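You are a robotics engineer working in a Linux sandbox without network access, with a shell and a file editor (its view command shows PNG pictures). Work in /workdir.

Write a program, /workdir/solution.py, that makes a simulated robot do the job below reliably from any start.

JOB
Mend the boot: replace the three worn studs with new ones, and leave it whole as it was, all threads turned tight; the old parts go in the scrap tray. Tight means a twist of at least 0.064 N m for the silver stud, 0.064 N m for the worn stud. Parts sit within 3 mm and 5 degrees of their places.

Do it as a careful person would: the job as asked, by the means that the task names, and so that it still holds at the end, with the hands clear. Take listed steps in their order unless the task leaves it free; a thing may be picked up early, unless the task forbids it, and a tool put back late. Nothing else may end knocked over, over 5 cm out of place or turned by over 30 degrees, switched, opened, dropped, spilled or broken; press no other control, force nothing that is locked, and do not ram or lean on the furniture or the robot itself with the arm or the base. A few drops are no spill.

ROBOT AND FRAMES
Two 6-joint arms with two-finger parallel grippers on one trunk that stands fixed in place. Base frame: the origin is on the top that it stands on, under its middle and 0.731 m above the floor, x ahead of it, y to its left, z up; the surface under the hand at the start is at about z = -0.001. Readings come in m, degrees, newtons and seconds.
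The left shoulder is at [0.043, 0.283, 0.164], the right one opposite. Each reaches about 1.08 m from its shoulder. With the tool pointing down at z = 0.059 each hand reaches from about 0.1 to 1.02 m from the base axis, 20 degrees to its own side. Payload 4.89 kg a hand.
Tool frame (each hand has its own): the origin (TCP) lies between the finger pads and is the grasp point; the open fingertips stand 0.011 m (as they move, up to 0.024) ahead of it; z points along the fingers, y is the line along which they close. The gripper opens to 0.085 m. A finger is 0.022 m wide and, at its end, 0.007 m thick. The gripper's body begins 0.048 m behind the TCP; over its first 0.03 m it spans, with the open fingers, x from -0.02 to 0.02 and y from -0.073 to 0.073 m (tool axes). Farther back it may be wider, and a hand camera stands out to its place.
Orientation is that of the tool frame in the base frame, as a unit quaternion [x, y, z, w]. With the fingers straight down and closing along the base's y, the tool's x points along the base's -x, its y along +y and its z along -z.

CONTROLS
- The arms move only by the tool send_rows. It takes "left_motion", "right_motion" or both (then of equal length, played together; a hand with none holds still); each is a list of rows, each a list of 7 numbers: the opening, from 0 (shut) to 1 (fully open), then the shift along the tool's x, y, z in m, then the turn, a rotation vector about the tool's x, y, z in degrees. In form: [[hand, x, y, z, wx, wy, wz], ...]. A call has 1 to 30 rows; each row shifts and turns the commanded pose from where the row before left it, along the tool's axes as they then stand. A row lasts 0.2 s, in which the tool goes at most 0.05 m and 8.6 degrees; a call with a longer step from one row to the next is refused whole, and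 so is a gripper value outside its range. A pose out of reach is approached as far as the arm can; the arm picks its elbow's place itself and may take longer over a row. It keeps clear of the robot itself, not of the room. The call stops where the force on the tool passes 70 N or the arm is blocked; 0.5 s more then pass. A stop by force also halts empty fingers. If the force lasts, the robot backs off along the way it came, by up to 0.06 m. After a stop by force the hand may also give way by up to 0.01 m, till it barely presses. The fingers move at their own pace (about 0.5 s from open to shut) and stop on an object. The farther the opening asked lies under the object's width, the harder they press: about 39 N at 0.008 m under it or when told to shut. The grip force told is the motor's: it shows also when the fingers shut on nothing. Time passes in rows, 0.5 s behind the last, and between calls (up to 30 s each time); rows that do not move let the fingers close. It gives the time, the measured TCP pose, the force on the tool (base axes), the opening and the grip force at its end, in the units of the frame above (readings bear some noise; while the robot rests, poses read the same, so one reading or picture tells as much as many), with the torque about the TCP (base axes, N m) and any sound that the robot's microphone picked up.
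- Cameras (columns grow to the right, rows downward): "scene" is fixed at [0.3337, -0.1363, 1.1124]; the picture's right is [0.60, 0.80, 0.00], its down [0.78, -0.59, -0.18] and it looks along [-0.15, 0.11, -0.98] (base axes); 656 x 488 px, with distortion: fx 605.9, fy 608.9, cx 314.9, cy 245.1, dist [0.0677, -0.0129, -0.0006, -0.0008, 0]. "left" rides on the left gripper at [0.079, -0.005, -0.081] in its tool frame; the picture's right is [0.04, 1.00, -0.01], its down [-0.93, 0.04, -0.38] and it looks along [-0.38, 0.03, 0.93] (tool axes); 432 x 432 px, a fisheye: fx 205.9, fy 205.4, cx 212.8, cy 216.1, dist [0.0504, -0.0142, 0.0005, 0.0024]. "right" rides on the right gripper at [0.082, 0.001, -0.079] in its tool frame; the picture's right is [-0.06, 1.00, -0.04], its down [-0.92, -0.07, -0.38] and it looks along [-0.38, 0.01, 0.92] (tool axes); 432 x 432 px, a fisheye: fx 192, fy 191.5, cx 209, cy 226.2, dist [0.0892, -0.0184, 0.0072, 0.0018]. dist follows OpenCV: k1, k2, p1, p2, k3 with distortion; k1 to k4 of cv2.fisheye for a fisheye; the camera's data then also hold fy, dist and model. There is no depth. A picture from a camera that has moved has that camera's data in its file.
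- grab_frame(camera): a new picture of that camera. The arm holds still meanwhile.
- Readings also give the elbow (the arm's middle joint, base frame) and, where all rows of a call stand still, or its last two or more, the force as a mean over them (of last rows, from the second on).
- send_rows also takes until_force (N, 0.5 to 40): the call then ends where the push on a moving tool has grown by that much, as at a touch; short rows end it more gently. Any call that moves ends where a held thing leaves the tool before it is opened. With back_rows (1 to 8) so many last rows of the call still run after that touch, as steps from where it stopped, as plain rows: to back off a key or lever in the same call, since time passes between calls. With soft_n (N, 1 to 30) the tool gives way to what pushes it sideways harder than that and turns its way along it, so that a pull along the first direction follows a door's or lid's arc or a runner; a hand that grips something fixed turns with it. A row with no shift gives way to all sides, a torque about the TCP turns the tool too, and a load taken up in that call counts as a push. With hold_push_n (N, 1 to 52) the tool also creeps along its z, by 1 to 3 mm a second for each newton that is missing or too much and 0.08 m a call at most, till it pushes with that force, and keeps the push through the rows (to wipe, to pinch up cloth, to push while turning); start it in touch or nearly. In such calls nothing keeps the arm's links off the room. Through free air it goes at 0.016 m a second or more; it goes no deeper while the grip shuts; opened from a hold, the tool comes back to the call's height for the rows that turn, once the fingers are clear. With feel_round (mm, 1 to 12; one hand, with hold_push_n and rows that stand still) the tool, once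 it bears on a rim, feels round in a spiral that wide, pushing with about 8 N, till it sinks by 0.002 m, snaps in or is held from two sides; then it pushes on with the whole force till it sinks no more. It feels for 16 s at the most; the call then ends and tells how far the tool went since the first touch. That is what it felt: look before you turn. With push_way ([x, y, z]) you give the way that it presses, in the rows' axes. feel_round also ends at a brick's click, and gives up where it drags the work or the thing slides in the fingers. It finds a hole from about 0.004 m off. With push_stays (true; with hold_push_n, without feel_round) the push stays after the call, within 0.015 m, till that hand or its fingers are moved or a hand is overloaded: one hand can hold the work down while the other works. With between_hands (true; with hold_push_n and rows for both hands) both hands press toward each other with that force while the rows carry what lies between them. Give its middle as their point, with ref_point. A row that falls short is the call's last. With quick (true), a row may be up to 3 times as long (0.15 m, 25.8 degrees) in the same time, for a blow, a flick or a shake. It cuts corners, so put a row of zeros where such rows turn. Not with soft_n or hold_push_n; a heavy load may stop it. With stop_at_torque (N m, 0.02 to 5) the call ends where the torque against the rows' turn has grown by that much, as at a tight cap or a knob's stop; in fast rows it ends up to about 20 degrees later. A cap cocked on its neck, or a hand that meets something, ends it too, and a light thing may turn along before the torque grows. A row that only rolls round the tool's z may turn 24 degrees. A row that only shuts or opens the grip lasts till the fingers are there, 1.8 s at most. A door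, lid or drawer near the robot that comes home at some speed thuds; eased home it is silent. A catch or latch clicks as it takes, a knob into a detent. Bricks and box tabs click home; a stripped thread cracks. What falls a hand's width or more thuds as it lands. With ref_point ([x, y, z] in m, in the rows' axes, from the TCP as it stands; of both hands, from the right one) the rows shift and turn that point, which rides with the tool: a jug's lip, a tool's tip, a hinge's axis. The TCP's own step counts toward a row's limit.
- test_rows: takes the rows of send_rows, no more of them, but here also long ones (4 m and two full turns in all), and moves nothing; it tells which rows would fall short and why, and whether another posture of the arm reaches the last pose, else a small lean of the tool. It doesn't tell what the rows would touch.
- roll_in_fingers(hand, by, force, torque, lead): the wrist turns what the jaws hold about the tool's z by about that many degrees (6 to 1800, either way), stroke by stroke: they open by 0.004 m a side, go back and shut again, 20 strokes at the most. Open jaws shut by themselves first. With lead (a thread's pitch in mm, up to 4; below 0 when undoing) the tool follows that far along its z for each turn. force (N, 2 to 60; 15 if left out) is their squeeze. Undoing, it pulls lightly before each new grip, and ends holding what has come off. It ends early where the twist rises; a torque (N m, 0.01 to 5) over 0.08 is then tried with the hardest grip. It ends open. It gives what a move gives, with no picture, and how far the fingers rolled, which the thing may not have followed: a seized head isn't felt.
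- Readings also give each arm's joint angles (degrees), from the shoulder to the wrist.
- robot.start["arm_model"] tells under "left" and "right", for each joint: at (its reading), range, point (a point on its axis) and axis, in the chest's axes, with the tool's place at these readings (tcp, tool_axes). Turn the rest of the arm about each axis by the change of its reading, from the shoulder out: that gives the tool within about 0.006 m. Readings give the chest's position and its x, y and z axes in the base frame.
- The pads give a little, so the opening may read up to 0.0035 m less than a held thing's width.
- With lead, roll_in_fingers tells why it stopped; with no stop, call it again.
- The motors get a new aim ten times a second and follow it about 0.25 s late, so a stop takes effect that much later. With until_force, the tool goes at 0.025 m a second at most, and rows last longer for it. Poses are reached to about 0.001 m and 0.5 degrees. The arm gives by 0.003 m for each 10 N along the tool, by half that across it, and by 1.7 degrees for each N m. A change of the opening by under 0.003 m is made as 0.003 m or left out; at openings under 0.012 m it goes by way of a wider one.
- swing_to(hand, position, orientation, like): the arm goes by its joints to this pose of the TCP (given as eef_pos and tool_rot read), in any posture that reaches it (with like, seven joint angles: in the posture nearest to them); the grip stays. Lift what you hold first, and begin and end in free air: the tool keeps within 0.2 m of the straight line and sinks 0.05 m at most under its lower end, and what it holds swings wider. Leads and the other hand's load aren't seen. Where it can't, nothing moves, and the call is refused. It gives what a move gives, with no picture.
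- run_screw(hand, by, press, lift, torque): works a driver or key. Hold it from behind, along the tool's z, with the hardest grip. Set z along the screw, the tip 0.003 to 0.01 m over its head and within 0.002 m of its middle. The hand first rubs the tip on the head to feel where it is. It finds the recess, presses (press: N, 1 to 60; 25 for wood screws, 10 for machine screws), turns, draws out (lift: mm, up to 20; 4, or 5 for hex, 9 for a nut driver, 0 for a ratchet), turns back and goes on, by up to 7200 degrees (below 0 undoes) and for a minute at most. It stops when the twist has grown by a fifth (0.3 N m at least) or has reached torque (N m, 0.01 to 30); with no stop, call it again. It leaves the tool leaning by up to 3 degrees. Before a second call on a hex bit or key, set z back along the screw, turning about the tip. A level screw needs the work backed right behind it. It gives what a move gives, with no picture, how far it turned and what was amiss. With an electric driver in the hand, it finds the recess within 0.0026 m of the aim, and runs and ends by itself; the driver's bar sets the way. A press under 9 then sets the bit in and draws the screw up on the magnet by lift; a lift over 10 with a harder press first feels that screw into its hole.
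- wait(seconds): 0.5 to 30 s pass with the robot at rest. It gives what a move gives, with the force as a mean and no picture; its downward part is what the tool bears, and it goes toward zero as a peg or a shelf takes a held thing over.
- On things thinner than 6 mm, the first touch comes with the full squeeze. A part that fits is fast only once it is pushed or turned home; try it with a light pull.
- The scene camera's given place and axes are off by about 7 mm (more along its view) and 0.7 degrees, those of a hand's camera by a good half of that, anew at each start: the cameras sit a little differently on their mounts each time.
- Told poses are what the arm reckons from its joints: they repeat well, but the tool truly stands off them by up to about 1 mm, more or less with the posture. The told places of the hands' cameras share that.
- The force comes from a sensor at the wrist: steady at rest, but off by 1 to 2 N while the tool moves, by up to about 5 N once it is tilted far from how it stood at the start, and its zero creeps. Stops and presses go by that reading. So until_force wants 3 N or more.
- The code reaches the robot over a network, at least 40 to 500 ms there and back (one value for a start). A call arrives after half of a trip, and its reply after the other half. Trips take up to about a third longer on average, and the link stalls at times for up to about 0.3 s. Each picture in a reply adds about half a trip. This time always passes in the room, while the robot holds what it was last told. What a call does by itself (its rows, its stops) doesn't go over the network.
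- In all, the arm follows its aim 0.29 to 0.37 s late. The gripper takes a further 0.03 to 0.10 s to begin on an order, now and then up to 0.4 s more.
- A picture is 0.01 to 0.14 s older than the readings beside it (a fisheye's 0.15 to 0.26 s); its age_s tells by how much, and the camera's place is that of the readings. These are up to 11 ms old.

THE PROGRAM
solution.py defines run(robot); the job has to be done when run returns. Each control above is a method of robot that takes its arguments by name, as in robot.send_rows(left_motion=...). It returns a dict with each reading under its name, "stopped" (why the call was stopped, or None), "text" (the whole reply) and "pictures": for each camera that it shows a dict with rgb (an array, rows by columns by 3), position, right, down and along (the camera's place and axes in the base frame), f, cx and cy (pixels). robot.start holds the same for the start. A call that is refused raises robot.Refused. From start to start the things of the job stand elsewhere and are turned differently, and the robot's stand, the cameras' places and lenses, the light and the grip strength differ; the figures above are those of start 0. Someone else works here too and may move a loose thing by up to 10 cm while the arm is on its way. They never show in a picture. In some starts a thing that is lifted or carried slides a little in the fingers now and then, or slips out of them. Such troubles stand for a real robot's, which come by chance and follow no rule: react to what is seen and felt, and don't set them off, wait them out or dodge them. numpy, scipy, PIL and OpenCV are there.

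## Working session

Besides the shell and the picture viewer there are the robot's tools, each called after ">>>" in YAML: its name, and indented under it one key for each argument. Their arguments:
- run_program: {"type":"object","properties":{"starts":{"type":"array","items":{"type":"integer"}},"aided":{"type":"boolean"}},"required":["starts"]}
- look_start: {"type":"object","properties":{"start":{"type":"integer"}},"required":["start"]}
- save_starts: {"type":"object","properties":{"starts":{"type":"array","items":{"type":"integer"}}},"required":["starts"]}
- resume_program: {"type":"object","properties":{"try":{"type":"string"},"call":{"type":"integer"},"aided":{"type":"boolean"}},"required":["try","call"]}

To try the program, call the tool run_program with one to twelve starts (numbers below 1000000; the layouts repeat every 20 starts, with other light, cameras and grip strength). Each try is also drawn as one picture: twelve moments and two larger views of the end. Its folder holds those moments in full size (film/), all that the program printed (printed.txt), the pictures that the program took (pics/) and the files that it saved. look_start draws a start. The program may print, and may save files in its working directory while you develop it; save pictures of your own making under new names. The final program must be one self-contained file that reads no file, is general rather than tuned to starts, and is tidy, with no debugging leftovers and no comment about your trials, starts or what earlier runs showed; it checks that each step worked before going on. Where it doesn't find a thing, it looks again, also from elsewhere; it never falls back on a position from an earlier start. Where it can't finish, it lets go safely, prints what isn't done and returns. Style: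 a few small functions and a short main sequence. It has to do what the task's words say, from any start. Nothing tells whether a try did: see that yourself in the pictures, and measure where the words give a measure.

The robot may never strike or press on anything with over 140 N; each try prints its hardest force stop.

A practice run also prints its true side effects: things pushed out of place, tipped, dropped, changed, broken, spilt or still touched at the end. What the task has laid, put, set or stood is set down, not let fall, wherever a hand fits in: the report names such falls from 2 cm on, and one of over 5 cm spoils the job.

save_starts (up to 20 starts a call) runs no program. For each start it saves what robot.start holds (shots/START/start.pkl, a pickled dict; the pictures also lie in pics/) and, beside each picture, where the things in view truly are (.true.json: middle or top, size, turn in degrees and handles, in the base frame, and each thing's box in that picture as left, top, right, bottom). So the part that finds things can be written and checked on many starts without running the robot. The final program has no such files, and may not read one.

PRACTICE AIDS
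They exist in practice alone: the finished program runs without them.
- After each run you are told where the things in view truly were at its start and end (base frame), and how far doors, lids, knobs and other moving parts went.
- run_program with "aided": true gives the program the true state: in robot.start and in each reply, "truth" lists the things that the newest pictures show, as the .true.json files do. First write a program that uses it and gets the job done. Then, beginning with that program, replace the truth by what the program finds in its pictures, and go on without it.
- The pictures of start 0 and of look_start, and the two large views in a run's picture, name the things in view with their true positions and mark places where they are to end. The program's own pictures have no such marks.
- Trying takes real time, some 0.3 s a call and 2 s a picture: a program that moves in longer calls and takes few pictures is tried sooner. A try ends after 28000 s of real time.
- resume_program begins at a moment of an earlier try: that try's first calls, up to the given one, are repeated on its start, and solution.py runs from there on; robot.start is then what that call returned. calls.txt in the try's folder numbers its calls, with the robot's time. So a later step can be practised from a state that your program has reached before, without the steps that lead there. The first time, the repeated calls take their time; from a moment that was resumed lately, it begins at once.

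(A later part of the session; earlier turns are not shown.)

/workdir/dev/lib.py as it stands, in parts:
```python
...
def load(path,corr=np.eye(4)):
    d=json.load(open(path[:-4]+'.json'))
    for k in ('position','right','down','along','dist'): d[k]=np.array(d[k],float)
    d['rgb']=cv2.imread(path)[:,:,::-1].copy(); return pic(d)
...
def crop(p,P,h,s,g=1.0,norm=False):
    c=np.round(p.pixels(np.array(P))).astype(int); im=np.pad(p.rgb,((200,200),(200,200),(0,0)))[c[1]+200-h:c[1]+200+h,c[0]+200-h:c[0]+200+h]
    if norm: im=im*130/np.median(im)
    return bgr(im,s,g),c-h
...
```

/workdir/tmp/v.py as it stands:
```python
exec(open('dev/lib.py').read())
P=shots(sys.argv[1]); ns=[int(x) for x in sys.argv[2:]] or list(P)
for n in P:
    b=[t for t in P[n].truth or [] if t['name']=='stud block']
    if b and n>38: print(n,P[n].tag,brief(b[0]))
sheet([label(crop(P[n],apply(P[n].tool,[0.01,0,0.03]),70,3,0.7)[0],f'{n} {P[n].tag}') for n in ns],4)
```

```bash
cd /workdir && cat > dev/endm.py <<'EOF'
import sys,glob,json,numpy as np
from PIL import Image,ImageDraw
run=sys.argv[1]
D=sorted(glob.glob(f'runs/{run}_start*'))
W=Image.new('RGB',(4*400,((len(D)+3)//4)*330))
for k,d in enumerate(D):
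    J=sorted(glob.glob(d+'/pics/*_left.json'),key=lambda f:int(f.split('/')[-1].split('_')[0]))
    best=None
    for j in J[::-1]:
        c=json.load(open(j))
        if c['position'][2]>0.38: best=j;break
    im=Image.open(best[:-5]+'.png').convert('RGB').crop((96,100,336,298)).resize((400,330),Image.LANCZOS)
    ImageDraw.Draw(im).text((4,4),d.split('start')[1]+' '+best.split('/')[-1]+' of '+J[-1].split('/')[-1],fill=(255,255,0))
    W.paste(im,(k%4*400,k//4*330))
W.save('tmp/endm.png')
EOF
python3 dev/endm.py 041
```

```text
(no output)
```

View /workdir/tmp/endm.png

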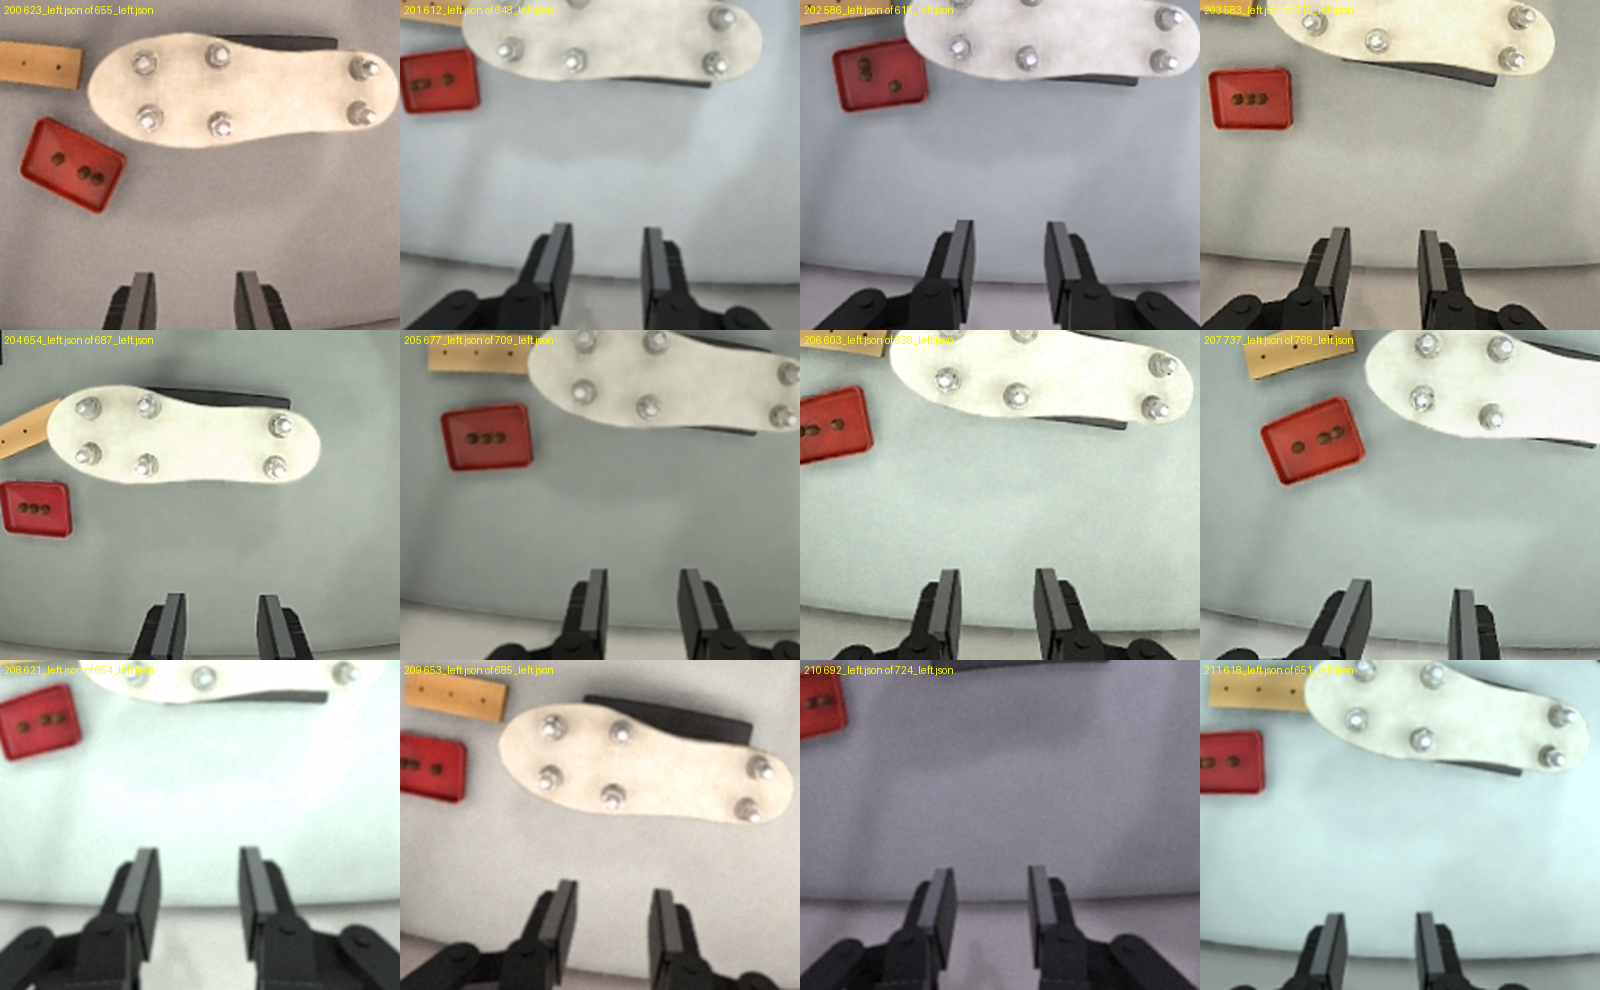

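```bash
cd /workdir && python3 - <<'EOF'
from PIL import Image
W=Image.new('RGB',(1500,400))
for k,(s,n) in enumerate(((203,583),(205,677),(207,737))):
    W.paste(Image.open(f'runs/041_start{s}/pics/{n}_left.png').convert('RGB').crop((80,20,380,260)).resize((500,400),Image.LANCZOS),(500*k,0))
W.save('tmp/endm2.png')
EOF
```

```text
(no output)
```

View /workdir/tmp/endm2.png

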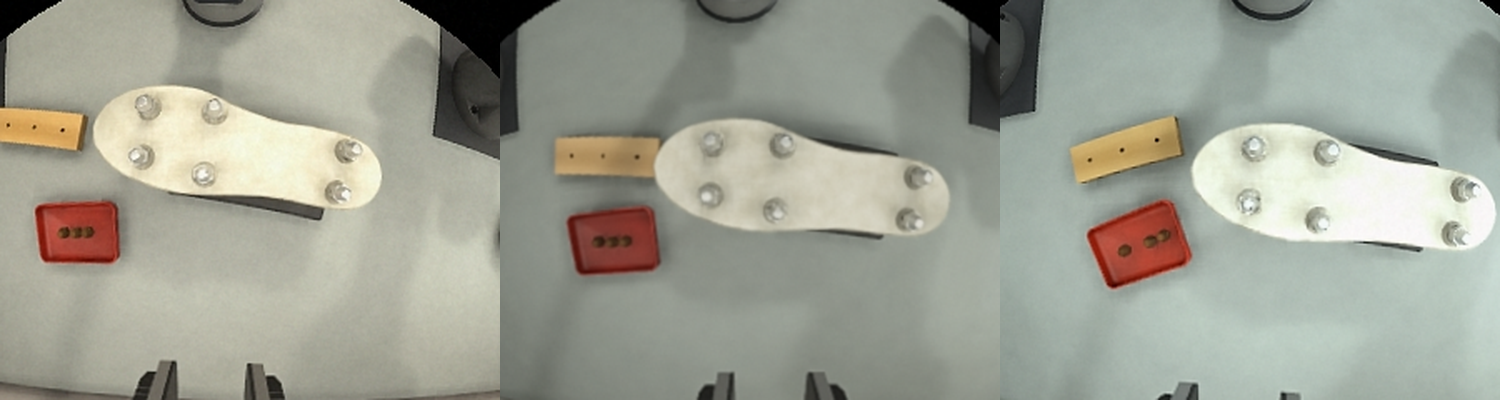

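>>> run_program:
  starts: [212,213,214,215,216,217,218,219,220,221,222,223]
  aided: false

```text
start 212: the program ran to its end; ended at 8534 s after 5067 calls; force stops 0; side effects: none; picture: runs/042_start212/film.png
truly, at the start (base frame, m): silver stud middle [0.141, -0.17, 0.002], turned 123.0 degrees; silver stud middle [0.288, 0.176, 0.148], turned -93.0 degrees; silver stud middle [0.232, 0.053, 0.148], turned -93.0 degrees; silver stud middle [0.19, -0.178, 0.018], turned 87.0 degrees; silver stud middle [0.225, -0.193, 0.002], turned -109.0 degrees; silver stud middle [0.278, -0.01, 0.148], turned -93.0 degrees; worn stud middle [0.247, 0.178, 0.148], turned -93.0 degrees; worn stud middle [0.29, 0.05, 0.148], turned -93.0 degrees; worn stud middle [0.232, -0.007, 0.148], turned -93.0 degrees; scrap tray top [0.331, -0.2, -0.002], turned -105.0 degrees; scrap tray middle [0.331, -0.2, 0.005], turned -105.0 degrees; rugby boot middle [0.262, 0.079, 0.068], turned -93.0 degrees
truly, at the end (base frame, m): silver stud middle [0.289, 0.05, 0.148], turned -91.0 degrees; silver stud middle [0.287, 0.176, 0.148], turned -93.0 degrees; silver stud middle [0.231, 0.053, 0.148], turned -93.0 degrees; silver stud middle [0.246, 0.178, 0.148], turned 170.0 degrees; silver stud middle [0.231, -0.007, 0.148], turned -39.0 degrees; silver stud middle [0.277, -0.009, 0.148], turned -93.0 degrees; worn stud middle [0.337, -0.182, 0.01], turned 119.0 degrees; worn stud middle [0.325, -0.221, 0.01], turned 119.0 degrees; worn stud middle [0.337, -0.182, 0.034], turned 89.0 degrees; scrap tray top [0.331, -0.201, -0.002], turned -105.0 degrees; rugby boot middle [0.262, 0.08, 0.068], turned -93.0 degrees; scrap tray middle [0.331, -0.201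, 0.005], turned -105.0 degrees; stud block middle [0.19, -0.178, 0.003], turned -94.0 degrees
Setback: a stud was not found
Setback: a stud was not found
Setback: a stud was not found
Setback: a stud was not found
Setback: a stud was not found
Setback: a stud was not found
Setback: a stud was not found
Setback: a stud was not found
Setback: a stud was not found
Setback: a stud was not found
Setback: a stud is no longer where it lay
Setback: a stud was not found
Setback: a stud was not found
Setback: a stud was not found
Setback: a stud was not found
Setback: a stud was not found
Setback: a stud was not found
Setback: a stud was not found
Setback: a stud was not found
Not done. The seats are: tight, tight, tight, tight, tight, tight. Worn studs in the tray: 2.

start 213: the program ran to its end; ended at 1128 s after 621 calls; force stops 0; side effects: none; picture: runs/042_start213/film.png
truly, at the start (base frame, m): silver stud middle [0.157, 0.048, 0.002], turned -126.0 degrees; silver stud middle [0.33, 0.146, 0.147], turned -96.0 degrees; silver stud middle [0.268, 0.025, 0.147], turned -96.0 degrees; silver stud middle [0.207, -0.185, 0.018], turned -161.0 degrees; silver stud middle [0.123, -0.226, 0.002], turned 65.0 degrees; silver stud middle [0.311, -0.04, 0.147], turned -96.0 degrees; worn stud middle [0.289, 0.15, 0.147], turned -96.0 degrees; worn stud middle [0.326, 0.019, 0.147], turned -96.0 degrees; worn stud middle [0.265, -0.035, 0.147], turned -96.0 degrees; scrap tray top [0.314, -0.206, -0.002], turned -109.0 degrees; scrap tray middle [0.314, -0.206, 0.005], turned -109.0 degrees; rugby boot middle [0.3, 0.05, 0.068], turned -96.0 degrees
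truly, at the end (base frame, m): silver stud middle [0.33, 0.145, 0.147], turned -96.0 degrees; silver stud middle [0.265, -0.035, 0.147], turned -160.0 degrees; silver stud middle [0.311, -0.039, 0.147], turned -96.0 degrees; worn stud middle [0.313, -0.207, 0.01], turned 60.0 degrees; worn stud middle [0.325, -0.169, 0.01], turned 90.0 degrees; worn stud middle [0.3, -0.245, 0.01], turned 89.0 degrees; scrap tray top [0.314, -0.207, -0.002], turned -109.0 degrees; rugby boot middle [0.3, 0.05, 0.068], turned -96.0 degrees; scrap tray middle [0.314, -0.207, 0.005], turned -109.0 degrees; stud block middle [0.207, -0.187, 0.003], turned -97.0 degrees
The boot is mended: all six studs are tight and the worn ones are in the tray.

start 214: the program ran to its end; ended at 1360 s after 693 calls; force stops 0; side effects: none; picture: runs/042_start214/film.png
truly, at the start (base frame, m): silver stud middle [0.38, 0.001, -0.002], turned -61.0 degrees; silver stud middle [0.269, 0.229, 0.143], turned -81.0 degrees; silver stud middle [0.24, 0.096, 0.143], turned -81.0 degrees; silver stud middle [0.218, -0.186, 0.014], turned 173.0 degrees; silver stud middle [0.132, 0.046, -0.002], turned 42.0 degrees; silver stud middle [0.297, 0.045, 0.143], turned -81.0 degrees; worn stud middle [0.229, 0.222, 0.143], turned -81.0 degrees; worn stud middle [0.297, 0.105, 0.143], turned -81.0 degrees; worn stud middle [0.252, 0.038, 0.143], turned -81.0 degrees; scrap tray top [0.341, -0.16, -0.006], turned -116.0 degrees; scrap tray middle [0.341, -0.16, 0.001], turned -116.0 degrees
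truly, at the end (base frame, m): silver stud middle [0.269, 0.229, 0.143], turned -81.0 degrees; silver stud middle [0.229, 0.222, 0.143], turned -121.0 degrees; worn stud middle [0.349, -0.142, 0.006], turned 150.0 degrees; worn stud middle [0.33, -0.179, 0.006], turned 90.0 degrees; worn stud middle [0.341, -0.16, 0.006], turned 90.0 degrees; scrap tray top [0.341, -0.16, -0.006], turned -116.0 degrees; rugby boot middle [0.264, 0.129, 0.064], turned -81.0 degrees; scrap tray middle [0.341, -0.16, 0.001], turned -116.0 degrees; stud block middle [0.218, -0.188, -0.001], turned -78.0 degrees
Setback: stopped in row 6 (left hand): the held thing left the tool; the commanded pose is now the measured one
Setback: the stud was missed
The boot is mended: all six studs are tight and the worn ones are in the tray.

start 215: the program ran to its end; ended at 1267 s after 692 calls; force stops 0; side effects: none; picture: runs/042_start215/film.png
truly, at the start (base frame, m): silver stud middle [0.043, -0.253, 0.007], turned 82.0 degrees; silver stud middle [0.255, 0.166, 0.152], turned -101.0 degrees; silver stud middle [0.184, 0.051, 0.152], turned -101.0 degrees; silver stud middle [0.164, -0.194, 0.023], turned -166.0 degrees; silver stud middle [0.088, -0.238, 0.007], turned -145.0 degrees; silver stud middle [0.221, -0.017, 0.152], turned -101.0 degrees; worn stud middle [0.215, 0.174, 0.152], turned -101.0 degrees; worn stud middle [0.241, 0.041, 0.152], turned -101.0 degrees; worn stud middle [0.176, -0.008, 0.152], turned -101.0 degrees; scrap tray top [0.296, -0.199, 0.003], turned -90.0 degrees; rugby boot middle [0.217, 0.074, 0.073], turned -101.0 degrees
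truly, at the end (base frame, m): silver stud middle [0.176, -0.008, 0.152], turned 19.0 degrees; silver stud middle [0.255, 0.166, 0.152], turned -100.0 degrees; silver stud middle [0.184, 0.051, 0.152], turned -100.0 degrees; silver stud middle [0.215, 0.174, 0.152], turned -140.0 degrees; silver stud middle [0.241, 0.041, 0.152], turned -106.0 degrees; silver stud middle [0.221, -0.017, 0.152], turned -100.0 degrees; worn stud middle [0.296, -0.18, 0.015], turned 120.0 degrees; worn stud middle [0.297, -0.22, 0.015], turned 120.0 degrees; worn stud middle [0.297, -0.16, 0.015], turned 120.0 degrees; scrap tray top [0.296, -0.199, 0.003], turned -90.0 degrees; rugby boot middle [0.218, 0.074, 0.073], turned -100.0 degrees; scrap tray middle [0.296, -0.199, 0.01], turned -90.0 degrees; stud block middle [0.163, -0.195, 0.008], turned -106.0 degrees
Setback: the stud did not find the hole in the block
The boot is mended: all six studs are tight and the worn ones are in the tray.

start 216: the program ran to its end; ended at 1344 s after 587 calls; force stops 0; side effects: none; picture: runs/042_start216/film.png
truly, at the start (base frame, m): silver stud middle [0.401, -0.128, 0.004], turned -113.0 degrees; silver stud middle [0.321, 0.016, 0.15], turned -94.0 degrees; silver stud middle [0.263, -0.106, 0.15], turned -94.0 degrees; silver stud middle [0.252, -0.354, 0.021], turned 27.0 degrees; silver stud middle [0.174, -0.117, 0.004], turned 180.0 degrees; silver stud middle [0.308, -0.169, 0.15], turned -94.0 degrees; worn stud middle [0.28, 0.019, 0.15], turned -94.0 degrees; worn stud middle [0.321, -0.11, 0.15], turned -94.0 degrees; worn stud middle [0.262, -0.166, 0.15], turned -94.0 degrees; scrap tray top [0.386, -0.299, 0.001], turned -97.0 degrees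; rugby boot middle [0.294, -0.08, 0.07], turned -94.0 degrees; scrap tray middle [0.386, -0.299, 0.008], turned -97.0 degrees
truly, at the end (base frame, m): silver stud middle [0.261, -0.166, 0.15], turned 80.0 degrees; silver stud middle [0.321, 0.016, 0.15], turned -94.0 degrees; silver stud middle [0.262, -0.106, 0.15], turned -94.0 degrees; silver stud middle [0.28, 0.019, 0.15], turned 90.0 degrees; silver stud middle [0.32, -0.11, 0.15], turned 79.0 degrees; silver stud middle [0.307, -0.17, 0.15], turned -94.0 degrees; worn stud middle [0.388, -0.281, 0.013], turned 90.0 degrees; worn stud middle [0.384, -0.32, 0.013], turned 120.0 degrees; worn stud middle [0.39, -0.26, 0.013], turned 119.0 degrees; scrap tray top [0.386, -0.299, 0.001], turned -97.0 degrees; rugby boot middle [0.293, -0.08, 0.07], turned -94.0 degrees
The boot is mended: all six studs are tight and the worn ones are in the tray.

start 217: the program ran to its end; ended at 3136 s after 2101 calls; force stops 0; side effects: none; picture: runs/042_start217/film.png
truly, at the start (base frame, m): silver stud middle [0.184, -0.322, 0.002], turned 47.0 degrees; silver stud middle [0.345, 0.078, 0.148], turned -98.0 degrees; silver stud middle [0.279, -0.04, 0.148], turned -98.0 degrees; silver stud middle [0.271, -0.273, 0.019], turned -134.0 degrees; silver stud middle [0.183, -0.091, 0.002], turned -121.0 degrees; silver stud middle [0.32, -0.106, 0.148], turned -98.0 degrees; worn stud middle [0.305, 0.084, 0.148], turned -98.0 degrees; worn stud middle [0.337, -0.048, 0.148], turned -98.0 degrees; worn stud middle [0.274, -0.1, 0.148], turned -98.0 degrees; scrap tray top [0.374, -0.291, -0.001], turned -71.0 degrees; rugby boot middle [0.312, -0.016, 0.068], turned -98.0 degrees
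truly, at the end (base frame, m): silver stud middle [0.162, -0.404, 0.002], turned 10.0 degrees; silver stud middle [0.279, -0.04, 0.148], turned -98.0 degrees; silver stud middle [0.337, -0.048, 0.148], turned 90.0 degrees; silver stud middle [0.32, -0.106, 0.148], turned -98.0 degrees; worn stud middle [0.366, -0.273, 0.011], turned 120.0 degrees; worn stud middle [0.381, -0.31, 0.011], turned 120.0 degrees; worn stud middle [0.274, -0.1, 0.148], turned -98.0 degrees; scrap tray top [0.374, -0.291, -0.001], turned -71.0 degrees; rugby boot middle [0.312, -0.016, 0.068], turned -98.0 degrees; stud block middle [0.27, -0.273, 0.004], turned -81.0 degrees
Setback: a stud lies where the fingers do not fit
Setback: a stud lies where the fingers do not fit
Setback: a stud lies where the fingers do not fit
Setback: a stud lies where the fingers do not fit
Setback: a stud lies where the fingers do not fit
Setback: a stud lies where the fingers do not fit
Setback: a stud lies where the fingers do not fit
Setback: a stud lies where the fingers do not fit
Setback: a stud lies where the fingers do not fit
Setback: a stud lies where the fingers do not fit
Setback: a stud lies where the fingers do not fit
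Setback: a stud lies where the fingers do not fit
Setback: a stud lies where the fingers do not fit
Setback: a stud lies where the fingers do not fit
Setback: a stud lies where the fingers do not fit
Setback: a stud lies where the fingers do not fit
Setback: a stud lies where the fingers do not fit
Setback: a stud lies where the fingers do not fit
Setback: a stud lies where the fingers do not fit
Setback: a stud lies where the fingers do not fit
Not done. The seats are: tight, fitted, fitted, tight, worn, fitted. Worn studs in the tray: 2.

start 218: the program ran to its end; ended at 1119 s after 564 calls; force stops 0; side effects: none; picture: runs/042_start218/film.png
truly, at the start (base frame, m): silver stud middle [0.204, -0.312, 0.0], turned 155.0 degrees; silver stud middle [0.308, 0.192, 0.145], turned -98.0 degrees; silver stud middle [0.241, 0.074, 0.145], turned -98.0 degrees; silver stud middle [0.186, -0.158, 0.016], turned -171.0 degrees; silver stud middle [0.133, 0.029, 0.0], turned 178.0 degrees; silver stud middle [0.281, 0.008, 0.145], turned -98.0 degrees; worn stud middle [0.268, 0.198, 0.145], turned -98.0 degrees; worn stud middle [0.299, 0.066, 0.145], turned -98.0 degrees; worn stud middle [0.236, 0.014, 0.145], turned -98.0 degrees; scrap tray top [0.326, -0.139, -0.004], turned -103.0 degrees; scrap tray middle [0.326, -0.139, 0.003], turned -103.0 degrees; rugby boot middle [0.274, 0.098, 0.066], turned -98.0 degrees
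truly, at the end (base frame, m): silver stud middle [0.299, 0.066, 0.145], turned -140.0 degrees; silver stud middle [0.309, 0.192, 0.145], turned -99.0 degrees; silver stud middle [0.242, 0.074, 0.145], turned -99.0 degrees; silver stud middle [0.269, 0.198, 0.145], turned -132.0 degrees; silver stud middle [0.236, 0.015, 0.145], turned 29.0 degrees; silver stud middle [0.281, 0.008, 0.145], turned -99.0 degrees; worn stud middle [0.331, -0.12, 0.008], turned 89.0 degrees; worn stud middle [0.32, -0.159, 0.008], turned 90.0 degrees; worn stud middle [0.339, -0.163, 0.008], turned 30.0 degrees; scrap tray top [0.327, -0.139, -0.004], turned -103.0 degrees; rugby boot middle [0.274, 0.098, 0.066], turned -99.0 degrees; scrap tray middle [0.327, -0.139, 0.003], turned -103.0 degrees; stud block middle [0.185, -0.159, 0.001], turned -61.0 degrees
The boot is mended: all six studs are tight and the worn ones are in the tray.

start 219: the program ran to its end; ended at 1085 s after 571 calls; force stops 0; side effects: none; picture: runs/042_start219/film.png
truly, at the start (base frame, m): silver stud middle [0.247, -0.3, 0.004], turned -16.0 degrees; silver stud middle [0.291, 0.173, 0.149], turned -87.0 degrees; silver stud middle [0.248, 0.044, 0.149], turned -87.0 degrees; silver stud middle [0.268, -0.191, 0.02], turned -34.0 degrees; silver stud middle [0.144, -0.201, 0.004], turned 144.0 degrees; silver stud middle [0.301, -0.013, 0.149], turned -87.0 degrees; worn stud middle [0.25, 0.17, 0.149], turned -87.0 degrees; worn stud middle [0.306, 0.047, 0.149], turned -87.0 degrees; worn stud middle [0.255, -0.016, 0.149], turned -87.0 degrees; scrap tray top [0.369, -0.156, 0.0], turned -64.0 degrees; rugby boot middle [0.276, 0.074, 0.07], turned -87.0 degrees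; scrap tray middle [0.369, -0.156, 0.007], turned -64.0 degrees
truly, at the end (base frame, m): silver stud middle [0.306, 0.047, 0.149], turned 39.0 degrees; silver stud middle [0.248, 0.044, 0.149], turned -87.0 degrees; silver stud middle [0.253, -0.015, 0.149], turned 30.0 degrees; silver stud middle [0.299, -0.013, 0.149], turned -87.0 degrees; worn stud middle [0.359, -0.139, 0.012], turned 90.0 degrees; worn stud middle [0.377, -0.174, 0.012], turned 119.0 degrees; worn stud middle [0.344, -0.148, 0.012], turned 60.0 degrees; scrap tray top [0.369, -0.156, 0.0], turned -64.0 degrees; rugby boot middle [0.275, 0.074, 0.07], turned -87.0 degrees; scrap tray middle [0.369, -0.156, 0.007], turned -64.0 degrees; stud block middle [0.268, -0.19, 0.005], turned -76.0 degrees
The boot is mended: all six studs are tight and the worn ones are in the tray.

start 220: the program ran to its end; ended at 1406 s after 650 calls; force stops 0; side effects: none; picture: runs/042_start220/film.png
truly, at the start (base frame, m): silver stud middle [0.16, -0.243, 0.006], turned -74.0 degrees; silver stud middle [0.302, 0.173, 0.152], turned -87.0 degrees; silver stud middle [0.258, 0.045, 0.152], turned -87.0 degrees; silver stud middle [0.248, -0.186, 0.023], turned -38.0 degrees; silver stud middle [0.154, -0.125, 0.006], turned -16.0 degrees; silver stud middle [0.31, -0.013, 0.152], turned -87.0 degrees; worn stud middle [0.261, 0.171, 0.152], turned -87.0 degrees; worn stud middle [0.316, 0.047, 0.152], turned -87.0 degrees; worn stud middle [0.264, -0.015, 0.152], turned -87.0 degrees; scrap tray top [0.386, -0.136, 0.003], turned -119.0 degrees; scrap tray middle [0.386, -0.136, 0.01], turned -119.0 degrees; rugby boot middle [0.286, 0.074, 0.072], turned -87.0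 degrees; stud block middle [0.248, -0.186, 0.008], turned -102.0 degrees
truly, at the end (base frame, m): silver stud middle [0.259, 0.17, 0.152], turned -11.0 degrees; worn stud middle [0.396, -0.12, 0.015], turned 90.0 degrees; worn stud middle [0.404, -0.102, 0.015], turned 90.0 degrees; scrap tray top [0.386, -0.136, 0.003], turned -119.0 degrees; rugby boot middle [0.284, 0.073, 0.072], turned -87.0 degrees; scrap tray middle [0.386, -0.136, 0.01], turned -119.0 degrees; stud block middle [0.248, -0.186, 0.008], turned -102.0 degrees
Setback: a seat of the boot was not seen
The boot is mended: all six studs are tight and the worn ones are in the tray.

start 221: the program ran to its end; ended at 1163 s after 649 calls; force stops 0; side effects: none; picture: runs/042_start221/film.png
truly, at the start (base frame, m): silver stud middle [0.133, -0.222, -0.001], turned 175.0 degrees; silver stud middle [0.284, 0.101, 0.145], turned -91.0 degrees; silver stud middle [0.232, -0.024, 0.145], turned -91.0 degrees; silver stud middle [0.213, -0.246, 0.016], turned 114.0 degrees; silver stud middle [0.176, -0.339, -0.001], turned -174.0 degrees; silver stud middle [0.28, -0.085, 0.145], turned -91.0 degrees; worn stud middle [0.243, 0.102, 0.145], turned -91.0 degrees; worn stud middle [0.29, -0.025, 0.145], turned -91.0 degrees; worn stud middle [0.234, -0.084, 0.145], turned -91.0 degrees; scrap tray top [0.321, -0.255, -0.004], turned -88.0 degrees; rugby boot middle [0.261, 0.003, 0.065], turned -91.0 degrees
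truly, at the end (base frame, m): silver stud middle [0.233, -0.084, 0.145], turned 19.0 degrees; silver stud middle [0.284, 0.1, 0.145], turned -92.0 degrees; silver stud middle [0.231, -0.024, 0.145], turned -92.0 degrees; silver stud middle [0.279, -0.085, 0.145], turned -92.0 degrees; worn stud middle [0.32, -0.234, 0.008], turned 90.0 degrees; worn stud middle [0.321, -0.275, 0.008], turned 119.0 degrees; worn stud middle [0.321, -0.255, 0.008], turned 120.0 degrees; scrap tray top [0.321, -0.255, -0.004], turned -88.0 degrees; rugby boot middle [0.261, 0.003, 0.065], turned -92.0 degrees; scrap tray middle [0.321, -0.255, 0.003], turned -88.0 degrees; stud block middle [0.214, -0.246, 0.001], turned -103.0 degrees
The boot is mended: all six studs are tight and the worn ones are in the tray.

start 222: the program ran to its end; ended at 1126 s after 556 calls; force stops 0; side effects: none; picture: runs/042_start222/film.png
truly, at the start (base frame, m): silver stud middle [0.137, -0.179, 0.006], turned 25.0 degrees; silver stud middle [0.272, 0.164, 0.152], turned -91.0 degrees; silver stud middle [0.221, 0.038, 0.152], turned -91.0 degrees; silver stud middle [0.196, -0.208, 0.023], turned -155.0 degrees; silver stud middle [0.257, -0.276, 0.006], turned 9.0 degrees; silver stud middle [0.27, -0.022, 0.152], turned -91.0 degrees; worn stud middle [0.231, 0.164, 0.152], turned -91.0 degrees; worn stud middle [0.279, 0.037, 0.152], turned -91.0 degrees; worn stud middle [0.224, -0.022, 0.152], turned -91.0 degrees; scrap tray top [0.302, -0.155, 0.003], turned -85.0 degrees; rugby boot middle [0.251, 0.066, 0.072], turned -91.0 degrees; scrap tray middle [0.302, -0.155, 0.01], turned -85.0 degrees
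truly, at the end (base frame, m): silver stud middle [0.279, 0.037, 0.152], turned 30.0 degrees; silver stud middle [0.272, 0.164, 0.152], turned -90.0 degrees; silver stud middle [0.221, 0.038, 0.152], turned -90.0 degrees; silver stud middle [0.231, 0.164, 0.152], turned -80.0 degrees; silver stud middle [0.224, -0.022, 0.152], turned -40.0 degrees; silver stud middle [0.27, -0.022, 0.152], turned -90.0 degrees; worn stud middle [0.304, -0.175, 0.015], turned 60.0 degrees; worn stud middle [0.298, -0.136, 0.015], turned 30.0 degrees; worn stud middle [0.317, -0.134, 0.015], turned 30.0 degrees; scrap tray top [0.302, -0.155, 0.003], turned -85.0 degrees; rugby boot middle [0.25, 0.066, 0.072], turned -90.0 degrees; scrap tray middle [0.302, -0.155, 0.01], turned -85.0 degrees; stud block middle [0.196, -0.208, 0.008], turned -90.0 degrees
The boot is mended: all six studs are tight and the worn ones are in the tray.

start 223: the program ran to its end; ended at 1746 s after 1348 calls; force stops 0; side effects: none; picture: runs/042_start223/film.png
truly, at the start (base frame, m): silver stud middle [0.095, -0.067, 0.004], turned 41.0 degrees; silver stud middle [0.272, 0.125, 0.149], turned -97.0 degrees; silver stud middle [0.208, 0.006, 0.149], turned -97.0 degrees; silver stud middle [0.186, -0.256, 0.02], turned 23.0 degrees; silver stud middle [0.139, -0.206, 0.004], turned -168.0 degrees; silver stud middle [0.249, -0.059, 0.149], turned -97.0 degrees; worn stud middle [0.231, 0.13, 0.149], turned -97.0 degrees; worn stud middle [0.265, -0.001, 0.149], turned -97.0 degrees; worn stud middle [0.204, -0.054, 0.149], turned -97.0 degrees; scrap tray top [0.345, -0.199, 0.0], turned -91.0 degrees; rugby boot middle [0.24, 0.031, 0.07], turned -97.0 degrees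; scrap tray middle [0.345, -0.199, 0.007], turned -91.0 degrees
truly, at the end (base frame, m): silver stud middle [0.095, -0.067, 0.004], turned 41.0 degrees; silver stud middle [0.271, 0.125, 0.149], turned -97.0 degrees; silver stud middle [0.208, 0.006, 0.149], turned -97.0 degrees; silver stud middle [0.231, 0.13, 0.149], turned 99.0 degrees; silver stud middle [0.139, -0.206, 0.004], turned -168.0 degrees; silver stud middle [0.25, -0.06, 0.149], turned -97.0 degrees; worn stud middle [0.386, -0.331, 0.004], turned 178.0 degrees; worn stud middle [0.265, -0.001, 0.149], turned -97.0 degrees; worn stud middle [0.204, -0.054, 0.149], turned -97.0 degrees; scrap tray top [0.345, -0.199, 0.0], turned -91.0 degrees; rugby boot middle [0.24, 0.03, 0.07], turned -97.0 degrees; scrap tray middle [0.345, -0.199, 0.007], turned -91.0 degrees
Setback: the tray or the stud block was not found again
Setback: the tray or the stud block was not found again
Setback: the tray or the stud block was not found again
Setback: the tray or the stud block was not found again
Setback: the tray or the stud block was not found again
Setback: the tray or the stud block was not found again
Setback: the tray or the stud block was not found again
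Setback: the tray or the stud block was not found again
Setback: the tray or the stud block was not found again
Setback: the tray or the stud block was not found again
Setback: the tray or the stud block was not found again
Setback: the tray or the stud block was not found again
Setback: the tray or the stud block was not found again
Setback: the tray or the stud block was not found again
Setback: the tray or the stud block was not found again
Setback: the tray or the stud block was not found again
Setback: the tray or the stud block was not found again
Setback: the tray or the stud block was not found again
Setback: the tray or the stud block was not found again
Setback: the tray or the stud block was not found again
Not done. The seats are: tight, fitted, fitted, worn, worn, fitted. Worn studs in the tray: 0.
```

```bash
cd /workdir && cat dev/lib.py dev/v.py dev/log.py dev/wrap.py dev/e0.py; ls dev data; ls runs/042_start223/pics | wc -l; cat runs/042_start223/pics/$(ls runs/042_start223/pics | grep json | tail -1)
```

```text
import glob,json,pickle,sys,os
for _f in sorted(glob.glob('/workdir/src/*.py')): exec(compile(open(_f).read(),_f,'exec'))
np.set_printoptions(precision=4,suppress=True,linewidth=200)
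def load(path,corr=np.eye(4)):
    d=json.load(open(path[:-4]+'.json'))
    for k in ('position','right','down','along','dist'): d[k]=np.array(d[k],float)
    d['rgb']=cv2.imread(path)[:,:,::-1].copy(); return pic(d)
def bgr(im,s=1,g=1.0): 
    im=(255*(np.clip(im,0,255)/255.)**g).astype(np.uint8)
    if im.ndim==2: im=np.dstack([im]*3)
    return cv2.resize(im[:,:,::-1].copy(),None,fx=s,fy=s,interpolation=cv2.INTER_CUBIC)
def line(im,pic,P,s=1,col=(0,255,0),off=(0,0)):
    P=np.array(P,float); Q=np.vstack([np.linspace(a,b,8) for a,b in zip(P,P[1:])])
    cv2.polylines(im,[np.round(((pic.pixels(Q)-off+0.5)*s-0.5)*16).astype(np.int32)],False,col,1,cv2.LINE_AA,4)
def drawbox(im,pic,b,s=1,col=(0,255,0)):
    F=np.linalg.inv(b[0]); h=b[1]
    for ax in range(3):
        for u in (-1,1):
            for v in (-1,1):
                a=np.roll([-1,u,v],ax)*h; c=np.roll([1,u,v],ax)*h
                line(im,pic,apply(F,[a,c]),s,col)
def sheet(ims,cols,out='tmp/a.png'):
    h=max(i.shape[0] for i in ims); w=max(i.shape[1] for i in ims); rows=(len(ims)+cols-1)//cols
    M=np.zeros((rows*h,cols*w,3),np.uint8)
    for k,i in enumerate(ims): M[k//cols*h:k//cols*h+i.shape[0],k%cols*w:k%cols*w+i.shape[1]]=i
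    cv2.imwrite(out,M)
exec(open('/workdir/dev/log.py').read())
def ray(p,uv):
    r=optimize.least_squares(lambda a:p.pixels(p.place[:3,3]+p.place[:3,:3]@Rotation.from_rotvec([*a,0]).apply(Z))-uv,[0.01,0.01])
    return p.place[:3,:3]@Rotation.from_rotvec([*r.x,0]).apply(Z)
def hit(p,uv,n,d):
    r=ray(p,np.array(uv,float)); o=p.place[:3,3]; return o+r*(d-n@o)/(n@r)
def tri(obs):
    A=np.zeros((3,3));b=np.zeros(3)
    for p,uv in obs:
        r=ray(p,np.array(uv,float)); M=np.eye(3)-np.outer(r,r); A+=M; b+=M@p.place[:3,3]
    return np.linalg.solve(A,b)
def data(s): return pickle.load(open(f'/workdir/data/{s}.pkl','rb'))
def crop(p,P,h,s,g=1.0,norm=False):
    c=np.round(p.pixels(np.array(P))).astype(int); im=np.pad(p.rgb,((200,200),(200,200),(0,0)))[c[1]+200-h:c[1]+200+h,c[0]+200-h:c[0]+200+h]
    if norm: im=im*130/np.median(im)
    return bgr(im,s,g),c-h
def label(im,t): cv2.putText(im,str(t),(3,12),0,0.4,(0,255,255)); return im

def pic(d,tool=None):
    told=pose(d['position'],np.column_stack([d['right'],d['down'],d['along']]))
    if tool is None:
        tool=told@np.linalg.inv(pose([0.08,0,-0.08],np.array([[0,1,0],[-.9063,0,-.4226],[-.4226,0,.9063]]).T))
    p=Picture(d['rgb'],Camera(d,tool),tool); p.rgb=np.asarray(d['rgb'],np.float32); return p
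Picture.place=property(lambda s:s.tool@s.camera.mount)
def true_block(D,z0):
    bl=[t for x in D['pics'] for t in x[3] if t['name']=='stud block'][0]; return pose([*bl['centre'][:2],z0],turn(Z,bl['yaw']))
def shots(run,only=None):
    """pictures logged by a dev run: dict n -> Picture (with the mount known then), .truth"""
    out={}
    for f in sorted(glob.glob(f'/workdir/runs/{run}/p_*.pkl')):
        if only is not None and int(f[-8:-4])!=only: continue
        d=pickle.load(open(f,'rb')); rgb=cv2.imdecode(d['png'],1); lens=dict(d['lens'],rgb=rgb)
        c=Camera(lens,d['tool']); c.told=c.mount; c.mount=d['mount']; p=Picture(rgb,c,d['tool']); p.rgb=rgb.astype(np.float32); p.truth=d['truth']; p.tag=d['tag']; out[int(f[-8:-4])]=p
    return out
class Fake:
    """kinematic stand-in"""
    def __init__(s,start):
        s.start=start; s.rep=dict(start); s.L={k:Linkage(start,k) for k in ('left','right')}; s.rows=0
    def put(s,k,T):
        q=s.L[k].joints(T); assert q is not None
        s.rep=dict(s.rep,**{k+'_eef_pos':T[:3,3],k+'_tool_rot':Rotation.from_matrix(T[:3,:3]).as_quat(),k+'_joint angles':np.insert(q,2,0),'stopped':None})
    def send_rows(s,**kw):
        k='left' if 'left_motion' in kw else 'right'; T=pose(s.rep[k+'_eef_pos'],Rotation.from_quat(s.rep[k+'_tool_rot']).as_matrix())
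        for r in kw[k+'_motion']: T=T@pose(r[1:4],Rotation.from_rotvec(r[4:],degrees=True).as_matrix()); s.rows+=1
        s.put(k,T); s.rep['text']=''; s.rep[k+'_gripper_width']=r[0]*0.085; return s.rep
def fake(s):
    D=data(s); z0,boot,tray,st,ly=true_frames(D['start']['truth']); R=Fake(D['start']); r=Arm(R,'right'); a=Arm(R,'left')
    T=r.linkage.chain([90,0,18,18,90,90])[0]; r.reply=dict(r.reply,**{'right_eef_pos':T[:3,3],'right_tool_rot':Rotation.from_matrix(T[:3,:3]).as_quat(),'right_joint angles':[90,0,0,18,18,90,90]})
    a.jaws(WIDE); a.follow([pose([0.4,0.1,0.33],DOWN)])
    b=Bench(r); b.wall=pose((boot[0,3]+0.40)*X); b.height=z0; b.boot=boot; b.tray=tray; b.block=true_block(D,z0)
    studs=[pose([*t['centre'][:2],z0+FLATS/2],turn(Z,t['yaw']))@pose(-0.0015*X) for t in ly]; b.loose=[f[:3,3] for f in studs]
    return a,b,studs
def why(P,tool):
    a=P.arm; q=a.linkage.joints(tool)
    if q is None: return 'ik'
    if P.room(tool)==-1: return f'q4={q[3]:.0f},q5={q[4]:.0f}'
    links=a.linkage.spheres(q); S=np.vstack([np.c_[apply(tool,P.hand[:,:3]),P.hand[:,3]],links+[0,0,0,0.005]])
    O=P.obstacles; local=S[:,:3]@O.frames[:,:3,:3].transpose(0,2,1)+O.frames[:,None,:3,3]; out=np.abs(local)-O.halves[:,None]
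    d=np.linalg.norm(np.maximum(out,0),axis=2)+np.minimum(out.max(2),0)-O.roundings[:,None]-S[:,3]
    i,j=np.unravel_index(d.argmin(),d.shape); n=len(P.hand)
    return '%.0fmm %s vs %s'%(d.min()*1000,'hand'+str(P.hand[j,:3].round(2)) if j<n else f'link{j-n}',(O.halves[i]+O.roundings[i]).round(3))
def lyingset():
    for name,lens,tool,mount,t in pickle.load(open('/workdir/data/lying.pkl','rb')):
        rgb=cv2.imdecode(lens['rgb'],1); c=Camera(dict(lens,rgb=rgb),tool); c.mount=mount; p=Picture(rgb,c,tool); p.rgb=rgb.astype(np.float32); yield name,p,t
def rect(p,F,h=0.018,n=80,z=0):
    im=p.at(p.rgb,apply(F,grid(z*Z,h,h/n))); return bgr(im*120/np.median(im))
Fake.test_rows=lambda s,**kw:{'text':'every row is in reach'}
def tagged(runs,pred):
    for run in sorted(glob.glob('/workdir/runs/'+runs)):
        for f in sorted(glob.glob(run+'/p_*.pkl')):
            if pred(pickle.load(open(f,'rb'))['tag']):
                n=int(f[-8:-4]); r=os.path.basename(run); yield f'{r}:{n}',shots(r,n)[n]
def tboot(p):
    W=[t for t in p.truth if t['name'].endswith('stud') and t['centre'][2]>0.1 and t['tilt']<10]; B=[t for t in p.truth if t['name']=='rugby boot']
    if not B or len(W)<4: return None
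    z=min(t['foot_top_z'][0] for t in W)+0.006-SEAT_HEIGHT; C=np.array([t['centre'][:2] for t in W])
    f=lambda v:pose([v[0],v[1],z],turn(Z,v[2]))
    def r(v):
        S=apply(f(v),np.c_[SEATS,np.zeros(6)])[:,:2]; return np.concatenate([S[np.linalg.norm(S-c,axis=1).argmin()]-c for c in C])
    return f(optimize.least_squares(r,[*B[0]['centre'][:2],B[0]['yaw']]).x)
def dataset(which):
    for name,lens,tool,mount,t in pickle.load(open(f'/workdir/data/{which}.pkl','rb')):
        rgb=cv2.imdecode(lens['rgb'],1); c=Camera(dict(lens,rgb=rgb),tool); c.mount=mount; p=Picture(rgb,c,tool); p.rgb=rgb.astype(np.float32); yield name,p,t
def replay(run,upto):
    """fake arm and bench in the state known at a picture of a run"""
    s=int(run.split('start')[1]); a,b,_=fake(s%20); b.tray=b.block=None; b.loose=[]; b.filled=set(); got=False
    for n,p in shots(run).items():
        if n>upto: break
        t=tboot(p)
        if t is not None and not got: b.boot=t; b.height=t[2,3]; got=True
        a.look=lambda:p; look(a,b); last=p
        if p.tag.startswith('calibrate'):
            w=find_wall(p,b.height); b.wall=pose(0.6*X) if w is None else w
    a.camera=last.camera; a.robot.put('left',last.tool); a.reply=a.robot.rep; a.aim=last.tool
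    return a,b,last
exec(open('dev/lib.py').read())
# usage: v.py RUN start:n start:n ...
h=int(os.environ.get('H',70)); ims=[]
for a in sys.argv[2:]:
    s,n=a.split(':'); p=shots(f'{sys.argv[1]}_start{s}',int(n))[int(n)]
    ims.append(label(crop(p,apply(p.tool,[float(os.environ.get('X',0.02)),0,0.03]),h,400/(2*h),0.7)[0] if h else bgr(p.rgb,1,0.8),f'{a} {p.tag}'))
sheet(ims,4)
import time, pickle
np.set_printoptions(precision=4,suppress=True,linewidth=200)
class Logged:
    def __init__(s,robot,verbose=True):
        s.r=robot; s.start=robot.start; s.Refused=robot.Refused; s.n=0; s.t0=time.time(); s.truth=robot.start.get('truth'); s.verbose=verbose
    def __getattr__(s,name):
        def call(**kw):
            rep=getattr(s.r,name)(**kw); s.n+=1
            if name=='grab_frame':
                s.truth=rep.get('truth',s.truth); return rep
            if 'clock' not in rep: return rep
            k='right' if 'right_motion' in kw else 'left'
            extra=[l[:150] for l in rep['text'].split('\n') if not l.startswith(('left_','right_','chest','clock','right joints','left joints','stops so')) and 'changed by as much' not in l]
            opts={a:b for a,b in kw.items() if 'motion' not in a}
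            if (s.verbose and name!='wait') or extra:
                print(f"  #{s.n} t={rep['clock']}/{time.time()-s.t0:.0f} {k[0]}{len(kw.get(k+'_motion',[]))} {opts or ''} p={rep[k+'_eef_pos']} F={rep.get(k+'_mean force',rep[k+'_ft_force'])} Tz={rep[k+'_wrist_torque'][2]} w={rep[k+'_gripper_width']} gf={rep[k+'_finger_force']} j6={rep[k+'_joint angles'][6]}"+(' STOP' if rep['stopped'] else '')+(' >> '+' | '.join(extra) if extra else ''),flush=True)
            return rep
        return call
def true_frames(T):
    ly=[t for t in T if t['name']=='silver stud' and t['tilt']>60]; z0=ly[0]['foot_top_z'][0]
    st=[t for t in T if t['name']=='silver stud' and t['tilt']==0 and t['centre'][2]<0.1][0]
    w=np.array([t['centre'] for t in T if t['name']=='worn stud']); by=[t['yaw'] for t in T if t['name']=='worn stud'][0]
    boot=pose([0,0,z0],turn(Z,by)); boot[:2,3]=w[:,:2].mean(0)-turn(Z,by)[:2,:2]@SEATS[[0,3,4]].mean(0)
    tr=[t for t in T if t['name']=='scrap tray' and 'top' in t][0]; tray=pose([*tr['top'][:2],z0],turn(Z,tr['yaw']))
    return z0,boot,tray,st,ly
def tofile():
    import sys
    sys.stdout=open('log.txt','w',buffering=1)

import inspect
def _look(self):
    self.reply = self.robot.wait(seconds=0.5)
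    d=self.robot.grab_frame(camera=self.side)["pictures"][self.side]
    tag='/'.join(f.function for f in inspect.stack()[1:6] if f.function not in ('look','view','try_view','<genexpr>','work','run','<module>','main','call','wrap','_run','_run_code','_run_module_as_main'))
    pickle.dump(dict(png=cv2.imencode('.png',np.asarray(d['rgb'],np.uint8))[1],lens={k:v for k,v in d.items() if k!='rgb'},tool=self.tool,mount=self.camera.mount,truth=self.robot.truth,tag=tag),open(f'p_{self.robot.n:04}.pkl','wb'))
    print(f'  #{self.robot.n} picture {tag}')
    return Picture(d["rgb"], self.camera, self.tool)
Arm.look=_look
def near(robot,p,name='stud'):
    return min((t for t in robot.truth if t['name'].endswith(name) and 'centre' in t),key=lambda t:np.linalg.norm(np.array(t['centre'])-p),default=None)
def brief(t): return t and (t['centre'],t['yaw'],t['tilt'],t['foot_top_z'])
_send=Arm.send
def _send2(self,rows,**o):
    r=_send(self,rows,**o)
    if getattr(self.robot,'verbose',0)==2: print('     err',((self.tool-self.aim)[:3,3]*1000).round(1))
    return r
Arm.send=_send2
WRAP=False
_run=run
def run(robot):
    import traceback
    if not isinstance(robot,Logged) and _run.__name__=='run' and WRAP: robot=Logged(robot,True); tofile()
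    try: _run(robot)
    except Exception: print(traceback.format_exc())
WRAP=True
data:
0.pkl
1.pkl
10.pkl
11.pkl
12.pkl
13.pkl
14.pkl
15.pkl
16.pkl
17.pkl
18.pkl
19.pkl
2.pkl
3.pkl
4.pkl
5.pkl
6.pkl
7.pkl
8.pkl
9.pkl
boots.pkl
lying.pkl
upright.pkl

dev:
base.py
cam.py
collect.py
crop.py
e0.py
e1.py
e2.py
e3.py
ed.py
endm.py
feas.py
lg.sh
lib.py
log.py
mkset.py
mont.py
sb.sh
st.sh
sum.sh
tips.py
v.py
wrap.py
570
{"position": [0.2692, 0.1304, 0.2909], "right": [0.085, 0.9963, -0.011], "down": [0.9199, -0.0742, 0.3852], "along": [0.3829, -0.0428, -0.9228], "f": 198.6, "cx": 219.4, "cy": 216.4, "fy": 198.1, "dist": [0.071, -0.0282, 0.004, 0.0026], "model": "fisheye", "age_s": 0.218}
```

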